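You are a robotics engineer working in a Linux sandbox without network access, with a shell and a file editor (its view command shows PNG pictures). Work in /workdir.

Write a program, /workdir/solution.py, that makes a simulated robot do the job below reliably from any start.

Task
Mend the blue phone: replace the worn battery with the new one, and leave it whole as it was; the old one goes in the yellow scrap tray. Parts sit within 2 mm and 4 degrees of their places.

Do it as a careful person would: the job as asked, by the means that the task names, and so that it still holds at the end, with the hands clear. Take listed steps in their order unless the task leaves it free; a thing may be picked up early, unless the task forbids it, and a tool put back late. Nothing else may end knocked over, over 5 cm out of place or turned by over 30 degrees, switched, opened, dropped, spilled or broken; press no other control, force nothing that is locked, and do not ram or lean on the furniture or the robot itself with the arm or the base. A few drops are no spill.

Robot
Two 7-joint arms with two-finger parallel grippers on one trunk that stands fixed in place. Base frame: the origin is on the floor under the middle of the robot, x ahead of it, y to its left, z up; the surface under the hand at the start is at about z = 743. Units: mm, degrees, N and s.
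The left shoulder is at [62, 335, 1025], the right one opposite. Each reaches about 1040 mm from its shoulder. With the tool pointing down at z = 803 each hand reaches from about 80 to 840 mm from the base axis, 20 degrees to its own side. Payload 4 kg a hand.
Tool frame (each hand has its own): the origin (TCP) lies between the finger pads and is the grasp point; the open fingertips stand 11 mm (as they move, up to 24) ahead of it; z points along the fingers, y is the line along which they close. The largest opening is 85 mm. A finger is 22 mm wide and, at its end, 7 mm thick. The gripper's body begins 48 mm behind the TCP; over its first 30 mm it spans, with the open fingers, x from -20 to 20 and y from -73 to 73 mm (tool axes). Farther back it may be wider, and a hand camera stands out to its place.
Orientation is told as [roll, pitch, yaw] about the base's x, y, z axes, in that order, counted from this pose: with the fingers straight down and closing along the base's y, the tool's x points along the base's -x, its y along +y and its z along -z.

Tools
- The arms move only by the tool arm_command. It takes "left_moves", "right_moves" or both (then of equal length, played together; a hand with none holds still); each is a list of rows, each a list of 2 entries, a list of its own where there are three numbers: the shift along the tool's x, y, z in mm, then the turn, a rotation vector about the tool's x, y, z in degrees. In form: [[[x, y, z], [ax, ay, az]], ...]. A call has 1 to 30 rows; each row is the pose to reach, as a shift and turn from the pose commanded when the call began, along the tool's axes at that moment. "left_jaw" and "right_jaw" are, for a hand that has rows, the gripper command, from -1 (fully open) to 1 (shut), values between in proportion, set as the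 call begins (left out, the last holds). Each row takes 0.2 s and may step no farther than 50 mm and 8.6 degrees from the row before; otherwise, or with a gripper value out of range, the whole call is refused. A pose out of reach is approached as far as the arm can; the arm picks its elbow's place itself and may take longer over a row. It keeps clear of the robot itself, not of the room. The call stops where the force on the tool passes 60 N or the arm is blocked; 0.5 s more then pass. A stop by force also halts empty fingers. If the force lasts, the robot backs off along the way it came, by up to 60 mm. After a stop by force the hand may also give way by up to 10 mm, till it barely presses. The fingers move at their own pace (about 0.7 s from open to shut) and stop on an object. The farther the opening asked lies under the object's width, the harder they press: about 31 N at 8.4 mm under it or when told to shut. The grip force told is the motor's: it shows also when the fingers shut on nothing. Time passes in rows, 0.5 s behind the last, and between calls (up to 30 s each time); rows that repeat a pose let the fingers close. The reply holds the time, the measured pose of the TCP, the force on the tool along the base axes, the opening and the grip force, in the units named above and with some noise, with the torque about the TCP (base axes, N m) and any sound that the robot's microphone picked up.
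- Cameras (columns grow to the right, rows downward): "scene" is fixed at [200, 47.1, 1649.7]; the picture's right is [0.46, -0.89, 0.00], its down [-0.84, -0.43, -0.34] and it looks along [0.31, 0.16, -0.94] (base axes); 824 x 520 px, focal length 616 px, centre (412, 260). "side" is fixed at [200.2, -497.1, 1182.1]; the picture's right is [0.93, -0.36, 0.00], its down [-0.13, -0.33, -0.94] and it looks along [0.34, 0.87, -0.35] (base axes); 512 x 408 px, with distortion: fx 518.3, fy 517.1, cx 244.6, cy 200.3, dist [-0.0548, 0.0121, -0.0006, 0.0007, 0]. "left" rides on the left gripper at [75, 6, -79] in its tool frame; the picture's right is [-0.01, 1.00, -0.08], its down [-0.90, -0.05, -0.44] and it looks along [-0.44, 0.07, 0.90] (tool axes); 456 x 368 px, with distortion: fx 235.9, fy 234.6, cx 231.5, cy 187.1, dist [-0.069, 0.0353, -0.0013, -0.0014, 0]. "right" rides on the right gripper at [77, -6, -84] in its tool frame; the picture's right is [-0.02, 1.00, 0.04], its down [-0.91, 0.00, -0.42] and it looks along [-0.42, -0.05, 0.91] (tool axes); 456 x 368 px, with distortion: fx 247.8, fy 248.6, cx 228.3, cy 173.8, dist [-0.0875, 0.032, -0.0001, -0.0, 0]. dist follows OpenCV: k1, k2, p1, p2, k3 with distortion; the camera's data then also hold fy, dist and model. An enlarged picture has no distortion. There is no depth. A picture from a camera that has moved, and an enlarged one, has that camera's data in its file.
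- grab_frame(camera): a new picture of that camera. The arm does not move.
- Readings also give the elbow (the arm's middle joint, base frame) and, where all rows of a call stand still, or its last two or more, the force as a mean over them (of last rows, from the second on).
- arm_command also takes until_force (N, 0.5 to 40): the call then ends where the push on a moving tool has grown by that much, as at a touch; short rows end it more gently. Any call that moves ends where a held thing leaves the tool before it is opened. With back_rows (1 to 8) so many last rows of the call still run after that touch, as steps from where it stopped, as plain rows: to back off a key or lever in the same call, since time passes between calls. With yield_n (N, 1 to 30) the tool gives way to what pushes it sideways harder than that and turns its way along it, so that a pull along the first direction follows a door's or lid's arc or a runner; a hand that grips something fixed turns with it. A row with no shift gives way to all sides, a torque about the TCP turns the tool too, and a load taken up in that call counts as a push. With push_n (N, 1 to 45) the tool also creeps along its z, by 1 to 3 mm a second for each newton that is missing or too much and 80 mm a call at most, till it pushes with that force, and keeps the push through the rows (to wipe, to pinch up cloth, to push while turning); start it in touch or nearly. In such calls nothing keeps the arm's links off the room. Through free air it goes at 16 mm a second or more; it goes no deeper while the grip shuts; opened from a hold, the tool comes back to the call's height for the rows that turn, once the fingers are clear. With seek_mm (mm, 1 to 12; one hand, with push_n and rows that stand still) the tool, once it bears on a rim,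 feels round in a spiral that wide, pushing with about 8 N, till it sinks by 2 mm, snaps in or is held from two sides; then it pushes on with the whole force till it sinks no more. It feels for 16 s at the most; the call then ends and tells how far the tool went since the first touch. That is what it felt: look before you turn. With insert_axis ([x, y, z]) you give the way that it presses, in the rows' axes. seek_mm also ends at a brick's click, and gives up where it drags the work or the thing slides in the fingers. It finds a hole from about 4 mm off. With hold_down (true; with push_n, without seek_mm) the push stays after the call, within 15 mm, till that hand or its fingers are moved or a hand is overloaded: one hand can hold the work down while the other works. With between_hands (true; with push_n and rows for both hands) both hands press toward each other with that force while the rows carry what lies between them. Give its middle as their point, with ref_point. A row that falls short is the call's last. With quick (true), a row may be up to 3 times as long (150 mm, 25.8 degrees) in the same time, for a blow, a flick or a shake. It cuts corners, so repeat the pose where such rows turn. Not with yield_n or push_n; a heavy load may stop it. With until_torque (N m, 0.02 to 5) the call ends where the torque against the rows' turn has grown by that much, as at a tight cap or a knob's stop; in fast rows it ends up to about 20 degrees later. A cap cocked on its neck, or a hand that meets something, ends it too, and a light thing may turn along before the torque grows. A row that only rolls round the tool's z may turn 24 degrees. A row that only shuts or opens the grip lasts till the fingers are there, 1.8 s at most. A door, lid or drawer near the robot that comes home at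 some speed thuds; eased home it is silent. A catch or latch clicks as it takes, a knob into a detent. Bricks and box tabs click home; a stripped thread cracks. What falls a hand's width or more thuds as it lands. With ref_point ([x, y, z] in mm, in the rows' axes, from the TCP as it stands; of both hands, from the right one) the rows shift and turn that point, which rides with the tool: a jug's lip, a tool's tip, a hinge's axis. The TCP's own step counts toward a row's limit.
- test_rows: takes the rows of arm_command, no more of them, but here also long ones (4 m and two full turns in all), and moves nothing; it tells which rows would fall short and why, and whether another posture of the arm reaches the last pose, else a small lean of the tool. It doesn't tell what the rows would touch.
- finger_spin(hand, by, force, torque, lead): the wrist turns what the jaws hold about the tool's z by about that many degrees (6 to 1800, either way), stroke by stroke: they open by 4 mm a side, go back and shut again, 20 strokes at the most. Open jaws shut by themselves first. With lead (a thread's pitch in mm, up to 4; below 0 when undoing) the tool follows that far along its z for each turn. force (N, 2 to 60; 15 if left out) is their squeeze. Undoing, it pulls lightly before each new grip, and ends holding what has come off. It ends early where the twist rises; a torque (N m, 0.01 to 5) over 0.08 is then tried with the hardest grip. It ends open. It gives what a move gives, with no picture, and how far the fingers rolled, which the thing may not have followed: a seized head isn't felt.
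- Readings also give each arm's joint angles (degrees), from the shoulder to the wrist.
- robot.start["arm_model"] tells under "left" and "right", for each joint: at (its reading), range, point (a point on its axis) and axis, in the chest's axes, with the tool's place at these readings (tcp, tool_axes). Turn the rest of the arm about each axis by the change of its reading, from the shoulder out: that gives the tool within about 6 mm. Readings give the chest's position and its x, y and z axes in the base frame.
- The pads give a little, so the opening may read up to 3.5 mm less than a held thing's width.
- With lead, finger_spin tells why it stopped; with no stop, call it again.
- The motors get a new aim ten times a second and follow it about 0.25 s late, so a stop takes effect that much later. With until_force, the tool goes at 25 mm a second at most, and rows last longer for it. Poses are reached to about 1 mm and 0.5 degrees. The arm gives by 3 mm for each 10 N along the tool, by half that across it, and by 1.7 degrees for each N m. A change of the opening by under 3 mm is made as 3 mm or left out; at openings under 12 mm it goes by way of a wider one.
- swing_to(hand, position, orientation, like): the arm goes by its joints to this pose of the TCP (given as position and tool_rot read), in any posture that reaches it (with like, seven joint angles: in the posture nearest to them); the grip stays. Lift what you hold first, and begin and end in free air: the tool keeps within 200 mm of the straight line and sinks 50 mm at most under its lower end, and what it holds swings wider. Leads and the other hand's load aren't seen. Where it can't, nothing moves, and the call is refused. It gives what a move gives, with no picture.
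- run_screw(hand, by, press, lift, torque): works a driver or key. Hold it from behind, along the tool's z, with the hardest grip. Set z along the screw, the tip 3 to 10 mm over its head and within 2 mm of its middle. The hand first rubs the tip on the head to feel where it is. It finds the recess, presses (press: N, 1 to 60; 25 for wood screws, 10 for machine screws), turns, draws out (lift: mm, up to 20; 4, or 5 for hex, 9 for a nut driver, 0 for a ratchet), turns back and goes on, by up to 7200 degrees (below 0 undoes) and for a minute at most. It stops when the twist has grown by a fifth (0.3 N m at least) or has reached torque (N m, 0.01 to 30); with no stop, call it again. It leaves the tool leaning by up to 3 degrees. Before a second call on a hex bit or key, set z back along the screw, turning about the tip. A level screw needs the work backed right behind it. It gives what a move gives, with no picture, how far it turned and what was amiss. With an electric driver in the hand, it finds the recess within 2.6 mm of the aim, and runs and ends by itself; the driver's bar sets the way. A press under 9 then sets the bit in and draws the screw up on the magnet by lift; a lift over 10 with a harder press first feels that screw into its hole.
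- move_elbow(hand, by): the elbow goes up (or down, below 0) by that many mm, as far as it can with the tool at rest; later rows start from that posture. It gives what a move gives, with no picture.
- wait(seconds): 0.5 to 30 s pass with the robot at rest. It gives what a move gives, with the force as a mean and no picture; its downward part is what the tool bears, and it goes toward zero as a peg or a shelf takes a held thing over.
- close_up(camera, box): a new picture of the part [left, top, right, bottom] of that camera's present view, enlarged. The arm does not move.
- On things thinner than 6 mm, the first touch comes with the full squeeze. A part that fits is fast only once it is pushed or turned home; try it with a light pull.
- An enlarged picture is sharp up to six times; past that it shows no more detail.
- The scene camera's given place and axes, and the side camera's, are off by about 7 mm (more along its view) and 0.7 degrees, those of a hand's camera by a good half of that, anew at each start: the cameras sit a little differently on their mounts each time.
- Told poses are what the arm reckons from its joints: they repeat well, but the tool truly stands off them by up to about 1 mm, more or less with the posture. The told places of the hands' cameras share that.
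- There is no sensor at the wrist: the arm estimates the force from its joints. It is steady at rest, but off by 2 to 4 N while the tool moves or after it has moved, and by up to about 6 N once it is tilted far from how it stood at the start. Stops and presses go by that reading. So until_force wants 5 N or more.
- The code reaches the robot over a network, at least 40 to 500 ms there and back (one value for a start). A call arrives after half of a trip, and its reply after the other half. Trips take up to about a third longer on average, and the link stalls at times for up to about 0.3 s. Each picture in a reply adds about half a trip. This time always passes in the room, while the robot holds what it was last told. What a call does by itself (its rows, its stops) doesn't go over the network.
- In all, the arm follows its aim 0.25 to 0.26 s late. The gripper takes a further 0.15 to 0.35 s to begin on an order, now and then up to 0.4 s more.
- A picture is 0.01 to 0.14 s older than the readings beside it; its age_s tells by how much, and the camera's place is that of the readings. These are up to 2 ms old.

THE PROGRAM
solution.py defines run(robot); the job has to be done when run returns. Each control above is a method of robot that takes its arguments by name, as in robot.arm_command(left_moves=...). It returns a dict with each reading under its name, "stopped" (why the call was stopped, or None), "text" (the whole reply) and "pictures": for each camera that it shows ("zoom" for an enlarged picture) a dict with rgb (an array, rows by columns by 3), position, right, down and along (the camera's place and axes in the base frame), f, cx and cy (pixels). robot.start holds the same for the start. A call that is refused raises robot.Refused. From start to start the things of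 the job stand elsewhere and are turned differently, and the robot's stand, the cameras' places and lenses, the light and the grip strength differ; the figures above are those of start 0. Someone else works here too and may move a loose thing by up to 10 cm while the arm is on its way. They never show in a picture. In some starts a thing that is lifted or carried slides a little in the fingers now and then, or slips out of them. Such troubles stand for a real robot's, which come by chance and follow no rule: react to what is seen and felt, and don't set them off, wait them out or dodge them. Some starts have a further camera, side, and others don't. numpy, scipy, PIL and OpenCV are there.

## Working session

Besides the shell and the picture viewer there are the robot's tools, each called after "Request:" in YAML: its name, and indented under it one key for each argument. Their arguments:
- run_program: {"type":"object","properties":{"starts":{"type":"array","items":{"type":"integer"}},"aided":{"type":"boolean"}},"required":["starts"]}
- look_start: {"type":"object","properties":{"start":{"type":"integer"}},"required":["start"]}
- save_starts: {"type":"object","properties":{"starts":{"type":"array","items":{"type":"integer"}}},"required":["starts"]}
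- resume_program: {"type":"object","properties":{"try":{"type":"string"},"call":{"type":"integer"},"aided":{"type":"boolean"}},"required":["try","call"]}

Start 0 reads:
t: 0.0
left_position: [448.1, 438.6, 1040.1]
left_tool_rot: [-0.1, -0.1, -0.1]
left_ft_force: [0.0, 0.0, 0.0]
left_wrist_torque: [0.0, 0.0, 0.0]
left_width: 85.0
left_finger_force: 0.1
left_joint angles: [25.8, 18.4, 56.7, 93.2, -15.8, 76.9, -146.8]
left_elbow: [187.8, 276.9, 1422.1]
right_position: [375.0, -29.7, 1036.4]
right_tool_rot: [0.0, 0.0, -0.1]
right_ft_force: [0.0, 0.0, 0.0]
right_wrist_torque: [0.0, 0.0, 0.0]
right_width: 85.0
right_finger_force: 0.1
right_joint angles: [40.1, 18.3, -4.7, 86.2, 1.5, 75.5, 135.0]
right_elbow: [164.1, -249.1, 1423.9]
chest position: [-0.1, -0.2, 1025.0]
chest axes: [[1.0, -0.0004, 0.0], [0.0004, 1.0, 0.0], [0.0, 0.0, 1.0]]
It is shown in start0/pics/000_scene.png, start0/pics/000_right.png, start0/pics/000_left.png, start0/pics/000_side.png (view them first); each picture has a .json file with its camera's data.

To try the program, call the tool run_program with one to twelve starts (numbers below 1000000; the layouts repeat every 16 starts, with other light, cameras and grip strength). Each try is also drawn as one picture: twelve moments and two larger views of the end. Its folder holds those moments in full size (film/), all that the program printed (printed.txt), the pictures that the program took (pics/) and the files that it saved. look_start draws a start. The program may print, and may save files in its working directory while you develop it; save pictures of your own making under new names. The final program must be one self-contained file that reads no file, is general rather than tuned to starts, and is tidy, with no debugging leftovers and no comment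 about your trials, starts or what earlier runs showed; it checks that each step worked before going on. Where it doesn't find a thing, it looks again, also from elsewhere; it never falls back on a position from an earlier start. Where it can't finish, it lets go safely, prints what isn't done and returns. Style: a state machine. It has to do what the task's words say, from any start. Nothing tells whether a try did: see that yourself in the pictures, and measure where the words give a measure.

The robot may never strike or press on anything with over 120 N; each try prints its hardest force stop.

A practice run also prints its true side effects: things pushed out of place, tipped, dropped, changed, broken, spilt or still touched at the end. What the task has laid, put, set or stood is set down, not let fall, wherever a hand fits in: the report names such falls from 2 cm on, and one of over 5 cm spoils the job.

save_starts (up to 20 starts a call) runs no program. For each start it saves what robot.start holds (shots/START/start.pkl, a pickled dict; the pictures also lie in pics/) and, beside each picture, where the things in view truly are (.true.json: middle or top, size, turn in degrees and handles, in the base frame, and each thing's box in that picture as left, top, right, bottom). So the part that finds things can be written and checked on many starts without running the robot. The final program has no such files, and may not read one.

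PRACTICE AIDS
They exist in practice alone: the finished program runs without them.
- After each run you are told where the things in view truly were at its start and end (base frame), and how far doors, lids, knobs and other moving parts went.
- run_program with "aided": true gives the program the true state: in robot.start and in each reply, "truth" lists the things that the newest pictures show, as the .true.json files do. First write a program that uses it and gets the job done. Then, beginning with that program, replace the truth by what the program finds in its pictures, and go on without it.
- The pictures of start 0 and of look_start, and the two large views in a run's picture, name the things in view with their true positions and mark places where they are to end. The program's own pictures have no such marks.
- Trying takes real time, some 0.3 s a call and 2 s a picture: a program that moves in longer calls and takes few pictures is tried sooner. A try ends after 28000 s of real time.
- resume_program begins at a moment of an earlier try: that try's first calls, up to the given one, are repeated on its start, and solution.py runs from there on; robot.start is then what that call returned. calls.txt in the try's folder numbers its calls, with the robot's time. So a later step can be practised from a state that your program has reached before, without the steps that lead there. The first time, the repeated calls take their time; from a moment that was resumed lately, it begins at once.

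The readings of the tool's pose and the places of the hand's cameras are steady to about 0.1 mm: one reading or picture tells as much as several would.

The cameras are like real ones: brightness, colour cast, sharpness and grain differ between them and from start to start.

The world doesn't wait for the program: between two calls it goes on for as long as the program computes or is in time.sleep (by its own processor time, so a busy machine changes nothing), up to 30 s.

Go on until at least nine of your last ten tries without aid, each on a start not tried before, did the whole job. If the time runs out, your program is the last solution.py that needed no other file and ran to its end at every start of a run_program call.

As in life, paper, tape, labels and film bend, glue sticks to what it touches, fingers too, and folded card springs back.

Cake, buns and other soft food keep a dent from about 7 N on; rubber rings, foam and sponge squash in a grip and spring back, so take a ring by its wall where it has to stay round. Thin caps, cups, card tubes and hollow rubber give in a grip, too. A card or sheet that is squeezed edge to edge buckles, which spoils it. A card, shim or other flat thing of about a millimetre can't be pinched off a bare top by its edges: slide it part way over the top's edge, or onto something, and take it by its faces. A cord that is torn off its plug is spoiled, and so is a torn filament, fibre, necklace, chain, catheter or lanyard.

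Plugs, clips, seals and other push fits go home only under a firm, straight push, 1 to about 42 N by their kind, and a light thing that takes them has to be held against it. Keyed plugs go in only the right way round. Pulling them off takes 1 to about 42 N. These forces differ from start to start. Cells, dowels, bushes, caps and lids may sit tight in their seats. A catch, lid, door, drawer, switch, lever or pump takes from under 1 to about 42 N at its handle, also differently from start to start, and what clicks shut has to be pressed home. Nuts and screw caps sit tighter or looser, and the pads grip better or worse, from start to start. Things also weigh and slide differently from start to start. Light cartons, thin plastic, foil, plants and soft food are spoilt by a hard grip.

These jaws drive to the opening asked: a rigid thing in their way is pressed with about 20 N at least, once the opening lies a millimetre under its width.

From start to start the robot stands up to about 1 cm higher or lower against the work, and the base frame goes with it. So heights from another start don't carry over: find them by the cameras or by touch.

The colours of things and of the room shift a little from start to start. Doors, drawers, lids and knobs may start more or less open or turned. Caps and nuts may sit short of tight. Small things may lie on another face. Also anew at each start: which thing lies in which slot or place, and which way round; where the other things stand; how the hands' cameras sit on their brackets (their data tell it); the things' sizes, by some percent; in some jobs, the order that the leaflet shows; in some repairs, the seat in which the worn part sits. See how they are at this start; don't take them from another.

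```bash
cd /workdir; ls -laR . | head -50; cat start0/pics/*.json
```

```text
.:
total 16
drwxr-xr-x  4 agent agent 4096 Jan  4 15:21 .
drwxr-xr-x 22 root  root  4096 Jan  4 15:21 ..
drwxr-xr-x  2 agent agent 4096 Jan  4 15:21 pics
drwxr-xr-x  3 agent agent 4096 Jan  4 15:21 start0

./pics:
total 8
drwxr-xr-x 2 agent agent 4096 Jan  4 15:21 .
drwxr-xr-x 4 agent agent 4096 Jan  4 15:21 ..

./start0:
total 12
drwxr-xr-x 3 agent agent 4096 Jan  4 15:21 .
drwxr-xr-x 4 agent agent 4096 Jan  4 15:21 ..
drwxr-xr-x 2 agent agent 4096 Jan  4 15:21 pics

./start0/pics:
total 1472
drwxr-xr-x 2 agent agent   4096 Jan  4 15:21 .
drwxr-xr-x 3 agent agent   4096 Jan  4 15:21 ..
-rw-r--r-- 1 agent agent    274 Jan  1  1970 000_left.json
-rw-r--r-- 1 agent agent 259627 Jan  1  1970 000_left.png
-rw-r--r-- 1 agent agent    273 Jan  1  1970 000_right.json
-rw-r--r-- 1 agent agent 249745 Jan  1  1970 000_right.png
-rw-r--r-- 1 agent agent    193 Jan  1  1970 000_scene.json
-rw-r--r-- 1 agent agent 628011 Jan  1  1970 000_scene.png
-rw-r--r-- 1 agent agent    276 Jan  1  1970 000_side.json
-rw-r--r-- 1 agent agent 338722 Jan  1  1970 000_side.png
{"position": [374.4, 444.4, 1120.1], "right": [0.0127, 0.9969, 0.0776], "down": [0.8971, -0.0456, 0.4395], "along": [0.4417, 0.0641, -0.8948], "f": 235.9, "cx": 231.5, "cy": 187.1, "fy": 234.6, "dist": [-0.069, 0.0353, -0.0013, -0.0014, 0], "model": "radial", "age_s": 0.04}{"position": [298.8, -36.3, 1119.2], "right": [0.0163, 0.9989, -0.0438], "down": [0.9095, 0.0034, 0.4157], "along": [0.4155, -0.0466, -0.9084], "f": 247.8, "cx": 228.3, "cy": 173.8, "fy": 248.6, "dist": [-0.0875, 0.032, -0.0001, -0.0, 0], "model": "radial", "age_s": 0.016}{"position": [200.0, 47.1, 1649.7], "right": [0.4567, -0.8896, 0.0], "down": [-0.8357, -0.429, -0.343], "along":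 [0.3051, 0.1566, -0.9393], "f": 616.3, "cx": 412.0, "cy": 260.0, "age_s": 0.066}{"position": [200.2, -497.1, 1182.1], "right": [0.9317, -0.3632, 0.0], "down": [-0.1285, -0.3296, -0.9353], "along": [0.3397, 0.8715, -0.3538], "f": 518.3, "cx": 244.6, "cy": 200.3, "fy": 517.1, "dist": [-0.0548, 0.0121, -0.0006, 0.0007, 0], "model": "radial", "age_s": 0.094}
```

View /workdir/start0/pics/000_scene.png

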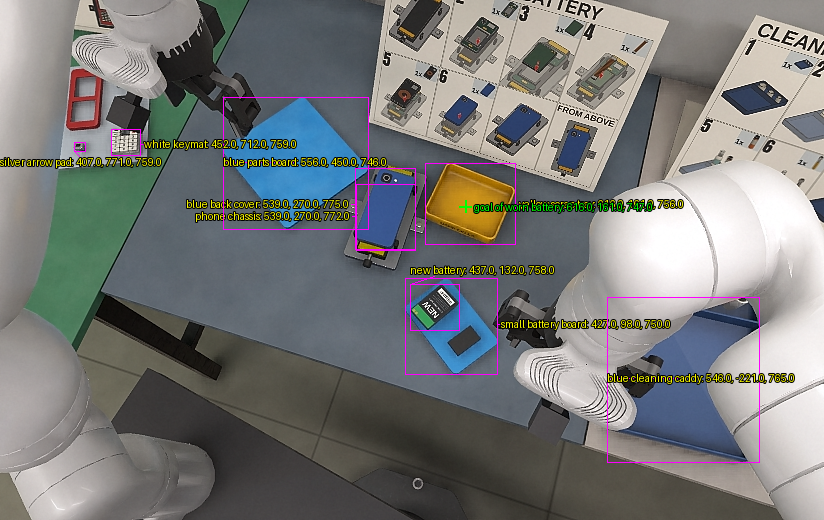

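View /workdir/start0/pics/000_right.png

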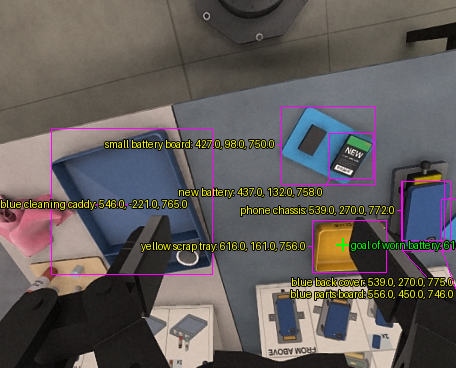

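View /workdir/start0/pics/000_left.png

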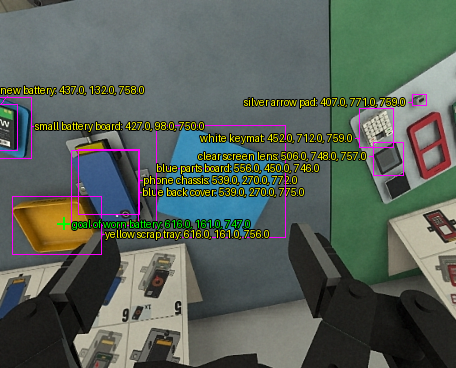

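View /workdir/start0/pics/000_side.png

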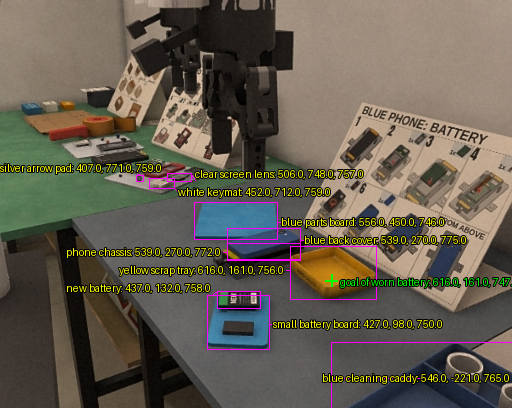

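Request:
save_starts:
  starts: [0,1,2,3,4,5,6,7,8,9,10,11,12,13,14,15]

```text
shots/0: start.pkl, pics/000_scene.true.json, pics/000_right.true.json, pics/000_left.true.json, pics/000_side.true.json
shots/1: start.pkl, pics/000_scene.true.json, pics/000_right.true.json, pics/000_left.true.json, pics/000_side.true.json
shots/2: start.pkl, pics/000_scene.true.json, pics/000_right.true.json, pics/000_left.true.json, pics/000_side.true.json
shots/3: start.pkl, pics/000_scene.true.json, pics/000_right.true.json, pics/000_left.true.json, pics/000_side.true.json
shots/4: start.pkl, pics/000_scene.true.json, pics/000_right.true.json, pics/000_left.true.json, pics/000_side.true.json
shots/5: start.pkl, pics/000_scene.true.json, pics/000_right.true.json, pics/000_left.true.json, pics/000_side.true.json
shots/6: start.pkl, pics/000_scene.true.json, pics/000_right.true.json, pics/000_left.true.json, pics/000_side.true.json
shots/7: start.pkl, pics/000_scene.true.json, pics/000_right.true.json, pics/000_left.true.json, pics/000_side.true.json
shots/8: start.pkl, pics/000_scene.true.json, pics/000_right.true.json, pics/000_left.true.json, pics/000_side.true.json
shots/9: start.pkl, pics/000_scene.true.json, pics/000_right.true.json, pics/000_left.true.json, pics/000_side.true.json
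shots/10: start.pkl, pics/000_scene.true.json, pics/000_right.true.json, pics/000_left.true.json, pics/000_side.true.json
shots/11: start.pkl, pics/000_scene.true.json, pics/000_right.true.json, pics/000_left.true.json, pics/000_side.true.json
shots/12: start.pkl, pics/000_scene.true.json, pics/000_right.true.json, pics/000_left.true.json, pics/000_side.true.json
shots/13: start.pkl, pics/000_scene.true.json, pics/000_right.true.json, pics/000_left.true.json, pics/000_side.true.json
shots/14: start.pkl, pics/000_scene.true.json, pics/000_right.true.json, pics/000_left.true.json, pics/000_side.true.json
shots/15: start.pkl, pics/000_scene.true.json, pics/000_right.true.json, pics/000_left.true.json, pics/000_side.true.json
```

```bash
cd /workdir; cat > solution.py <<'EOF'
def run(robot):
    print(robot.start['text'])
    print([k for k in robot.start])
    print(robot.start.get('truth'))
    for box in ([370,0,520,95],[490,10,660,120],[370,55,520,160],[490,85,640,195],[335,160,445,275],[395,275,505,380]):
        r=robot.close_up(camera='scene',box=box)
        print(r['text'])
    for box in ([320,100,512,300],[215,210,315,280],[195,280,285,355]):
        r=robot.close_up(camera='side',box=box)
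EOF
```

```text
(no output)
```

Request:
run_program:
  starts: [0]
  aided: true

```text
start 0: the program ran to its end; ended at 1 s after 9 calls; force stops 0; side effects: none; picture: runs/002_start0/film.png
truly, at the start (base frame, mm): new battery middle [437.0, 132.0, 758.0], turned 69.0 degrees; phone chassis middle [539.0, 270.0, 772.0], turned -80.0 degrees; blue back cover middle [539.0, 270.0, 775.0], turned -80.0 degrees; scrap top [616.0, 161.0, 747.0], turned -86.0 degrees; blue parts board middle [556.0, 450.0, 746.0], turned -113.0 degrees; small battery board middle [427.0, 98.0, 750.0], turned -116.0 degrees; blue cleaning caddy middle [546.0, -221.0, 765.0], turned -76.0 degrees; white keymat middle [452.0, 712.0, 759.0], turned -56.0 degrees; yellow scrap tray middle [616.0, 161.0, 756.0], turned -86.0 degrees; clear screen lens middle [506.0, 748.0, 757.0], turned -56.0 degrees; silver arrow pad middle [407.0, 771.0, 759.0], turned -56.0 degrees
truly, at the end (base frame, mm): new battery middle [437.0, 132.0, 758.0], turned 69.0 degrees; phone chassis middle [539.0, 270.0, 772.0], turned -80.0 degrees; blue back cover middle [539.0, 270.0, 775.0], turned -80.0 degrees; scrap top [616.0, 161.0, 747.0], turned -86.0 degrees; blue parts board middle [556.0, 450.0, 746.0], turned -113.0 degrees; small battery board middle [427.0, 98.0, 750.0], turned -116.0 degrees; blue cleaning caddy middle [546.0, -221.0, 765.0], turned -76.0 degrees; white keymat middle [452.0, 712.0, 759.0], turned -56.0 degrees; yellow scrap tray middle [616.0, 161.0, 756.0], turned -86.0 degrees; clear screen lens middle [506.0, 748.0, 757.0], turned -56.0 degrees; silver arrow pad middle [407.0, 771.0, 759.0], turned -56.0 degrees
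 0.0, 0.0]
right_wrist_torque: [0.0, 0.0, 0.0]
right_width: 85.0
right_finger_force: 0.1
right_joint angles: [40.1, 18.3, -4.7, 86.2, 1.5, 75.5, 135.0]
right_elbow: [164.1, -249.1, 1423.9]
chest position: [-0.1, -0.2, 1025.0]
chest axes: [[1.0, -0.0004, 0.0], [0.0004, 1.0, 0.0], [0.0, 0.0, 1.0]]
['stopped', 'text', 't', 'left_position', 'left_tool_rot', 'left_ft_force', 'left_wrist_torque', 'left_width', 'left_finger_force', 'left_joint angles', 'left_elbow', 'right_position', 'right_tool_rot', 'right_ft_force', 'right_wrist_torque', 'right_width', 'right_finger_force', 'right_joint angles', 'right_elbow', 'chest position', 'chest axes', 'truth', 'pictures', 'arm_model']
[{'name': 'new battery', 'centre': [437.0, 132.0, 758.0], 'size': [40.0, 63.0, 5.0], 'yaw': 69.0, 'tilt': 0, 'foot_top_z': [756.0, 761.0]}, {'name': 'phone chassis', 'centre': [539.0, 270.0, 772.0], 'size': [59.0, 125.0, 9.0], 'yaw': -80.0, 'tilt': 0, 'foot_top_z': [767.0, 777.0]}, {'name': 'blue back cover', 'centre': [539.0, 270.0, 775.0], 'size': [59.0, 125.0, 9.0], 'yaw': -80.0, 'tilt': 0, 'foot_top_z': [771.0, 780.0]}, {'name': 'scrap', 'top': [616.0, 161.0, 747.0], 'size': [113.0, 93.0], 'yaw': -86.0}, {'name': 'blue parts board', 'centre': [556.0, 450.0, 746.0], 'size': [185.0, 167.0, 6.0], 'yaw': -113.0, 'tilt': 0, 'foot_top_z': [743.0, 749.0]}, {'name': 'small battery board', 'centre': [427.0, 98.0, 750.0], 'size': [127.0, 83.0, 13.0], 'yaw': -116.0, 'tilt': 0, 'foot_top_z': [743.0, 756.0]}, {'name': 'blue cleaning caddy', 'centre': [546.0, -221.0, 765.0], 'size': [200.0, 266.0, 43.0], 'yaw': -76.0, 'tilt': 0, 'foot_top_z': [743.0, 786.0]}, {'name': 'white keymat', 'centre': [452.0, 712.0, 759.0], 'size': [45.0, 47.0, 7.0], 'yaw': -56.0, 'tilt': 0, 'foot_top_z': [755.0, 762.0]}, {'name': 'yellow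 scrap tray', 'centre': [616.0, 161.0, 756.0], 'size': [119.0, 99.0, 25.0], 'yaw': -86.0, 'tilt': 0, 'foot_top_z': [743.0, 769.0]}, {'name': 'clear screen lens', 'centre': [506.0, 748.0, 757.0], 'size': [41.0, 47.0, 3.0], 'yaw': -56.0, 'tilt': 0, 'foot_top_z': [755.0, 759.0]}, {'name': 'silver arrow pad', 'centre': [407.0, 771.0, 759.0], 'size': [15.0, 11.0, 7.0], 'yaw': -56.0, 'tilt': 0, 'foot_top_z': [755.0, 763.0]}]
5.47 times; it has an f, cx and cy of its own
4.73 times; it has an f, cx and cy of its own
4.95 times; it has an f, cx and cy of its own
4.73 times; it has an f, cx and cy of its own
4.52 times; it has an f, cx and cy of its own
4.95 times; it has an f, cx and cy of its own
```

```bash
cd /workdir; ls -R runs/002_start0; cat runs/002_start0/calls.txt; cat runs/002_start0/pics/*zoom.json | head -c 1500; python3 -c "
from PIL import Image
import glob
for f in sorted(glob.glob('runs/002_start0/pics/*.png')): print(f, Image.open(f).size)"; nproc; free -g; python3 -c "import cv2, scipy, numpy; print(cv2.__version__, scipy.__version__, numpy.__version__)"; pip list 2>/dev/null
```

```text
runs/002_start0:
calls.txt
film
film.png
pics
printed.txt
solution.py

runs/002_start0/film:
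00_0s.png
01_0s.png
02_0s.png
03_0s.png
04_0s.png
05_0s.png
06_1s.png
07_1s.png
08_1s.png
09_1s.png
10_1s.png
11_1s.png

runs/002_start0/pics:
000_left.json
000_left.png
000_right.json
000_right.png
000_scene.json
000_scene.png
000_side.json
000_side.png
001_zoom.json
001_zoom.png
002_zoom.json
002_zoom.png
003_zoom.json
003_zoom.png
004_zoom.json
004_zoom.png
005_zoom.json
005_zoom.png
006_zoom.json
006_zoom.png
007_zoom.json
007_zoom.png
008_zoom.json
008_zoom.png
009_zoom.json
009_zoom.png
1 0.1 s close_up
2 0.2 s close_up
3 0.3 s close_up
4 0.4 s close_up
5 0.6 s close_up
6 0.7 s close_up
7 0.8 s close_up
8 0.9 s close_up
9 1.0 s close_up
{"position": [200.0, 47.1, 1649.7], "right": [0.4567, -0.8896, 0.0], "down": [-0.8357, -0.429, -0.343], "along": [0.3051, 0.1566, -0.9393], "f": 3373.3, "cx": 231.4, "cy": 1423.2, "age_s": 0.069}{"position": [200.0, 47.1, 1649.7], "right": [0.4567, -0.8896, 0.0], "down": [-0.8357, -0.429, -0.343], "along": [0.3051, 0.1566, -0.9393], "f": 2913.3, "cx": -358.5, "cy": 1181.8, "age_s": 0.056}{"position": [200.0, 47.1, 1649.7], "right": [0.4567, -0.8896, 0.0], "down": [-0.8357, -0.429, -0.343], "along": [0.3051, 0.1566, -0.9393], "f": 3052.0, "cx": 248.6, "cy": 1015.2, "age_s": 0.043}{"position": [200.0, 47.1, 1649.7], "right": [0.4567, -0.8896, 0.0], "down": [-0.8357, -0.429, -0.343], "along": [0.3051, 0.1566, -0.9393], "f": 2913.3, "cx": -311.3, "cy": 827.3, "age_s": 0.096}{"position": [200.0, 47.1, 1649.7], "right": [0.4567, -0.8896, 0.0], "down": [-0.8357, -0.429, -0.343], "along": [0.3051, 0.1566, -0.9393], "f": 2786.6, "cx": 511.5, "cy": 452.2, "age_s": 0.083}{"position": [200.0, 47.1, 1649.7], "right": [0.4567, -0.8896, 0.0], "down": [-0.8357, -0.429, -0.343], "along": [0.3051, 0.1566, -0.9393], "f": 3052.0, "cx": 223.8, "cy": -74.3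, "age_s": 0.06}{"position": [200.2, -497.1, 1182.1], "right": [0.9317, -0.3632, 0.0], "down": [-0.1285, -0.3296, -0.9353], "along": [0.3397, 0.8715, -0.3538], "f": 1042.7, "cx": -41.1, "cy": 205.0, "age_s": 0.075}{"position": [200.2, -497.1, 1182.1], "right": [0.9317, -0.3632, 0.0], "down": [-0.1285, -0.3296, -0.9353], "along": [0.3397, 0.8715, runs/002_start0/pics/000_left.png (456, 368)
runs/002_start0/pics/000_right.png (456, 368)
runs/002_start0/pics/000_scene.png (824, 520)
runs/002_start0/pics/000_side.png (512, 408)
runs/002_start0/pics/001_zoom.png (824, 520)
runs/002_start0/pics/002_zoom.png (824, 520)
runs/002_start0/pics/003_zoom.png (824, 520)
runs/002_start0/pics/004_zoom.png (824, 520)
runs/002_start0/pics/005_zoom.png (824, 520)
runs/002_start0/pics/006_zoom.png (824, 520)
runs/002_start0/pics/007_zoom.png (512, 410)
runs/002_start0/pics/008_zoom.png (512, 410)
runs/002_start0/pics/009_zoom.png (512, 410)
2
               total        used        free      shared  buff/cache   available
Mem:               3           0           3           0           0           3
Swap:              0           0           0
4.12.0 1.16.1 2.3.5
```

```bash
cd /workdir; mkdir -p tools v; cat > tools/mont.py <<'EOF'
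import sys
from PIL import Image, ImageDraw
def mont(files,out,cols=2,scale=1.0,label=True):
    ims=[Image.open(f).convert('RGB') if isinstance(f,str) else f for f in files]
    ims=[i.resize((int(i.width*scale),int(i.height*scale)),Image.LANCZOS) for i in ims]
    w=max(i.width for i in ims);h=max(i.height for i in ims)
    rows=(len(ims)+cols-1)//cols
    M=Image.new('RGB',(w*cols,h*rows))
    for k,i in enumerate(ims):
        M.paste(i,((k%cols)*w,(k//cols)*h))
        if label and isinstance(files[k],str):
            ImageDraw.Draw(M).text(((k%cols)*w+3,(k//cols)*h+3),files[k][-34:],fill=(255,0,0))
    M.save(out)
if __name__=='__main__':
    mont(sys.argv[4:],sys.argv[1],int(sys.argv[2]),float(sys.argv[3]))
EOF
python3 tools/mont.py v/a.png 2 1 runs/002_start0/pics/00[1-4]_zoom.png; python3 tools/mont.py v/b.png 2 1 runs/002_start0/pics/00[5689]_zoom.png
```

```text
(no output)
```

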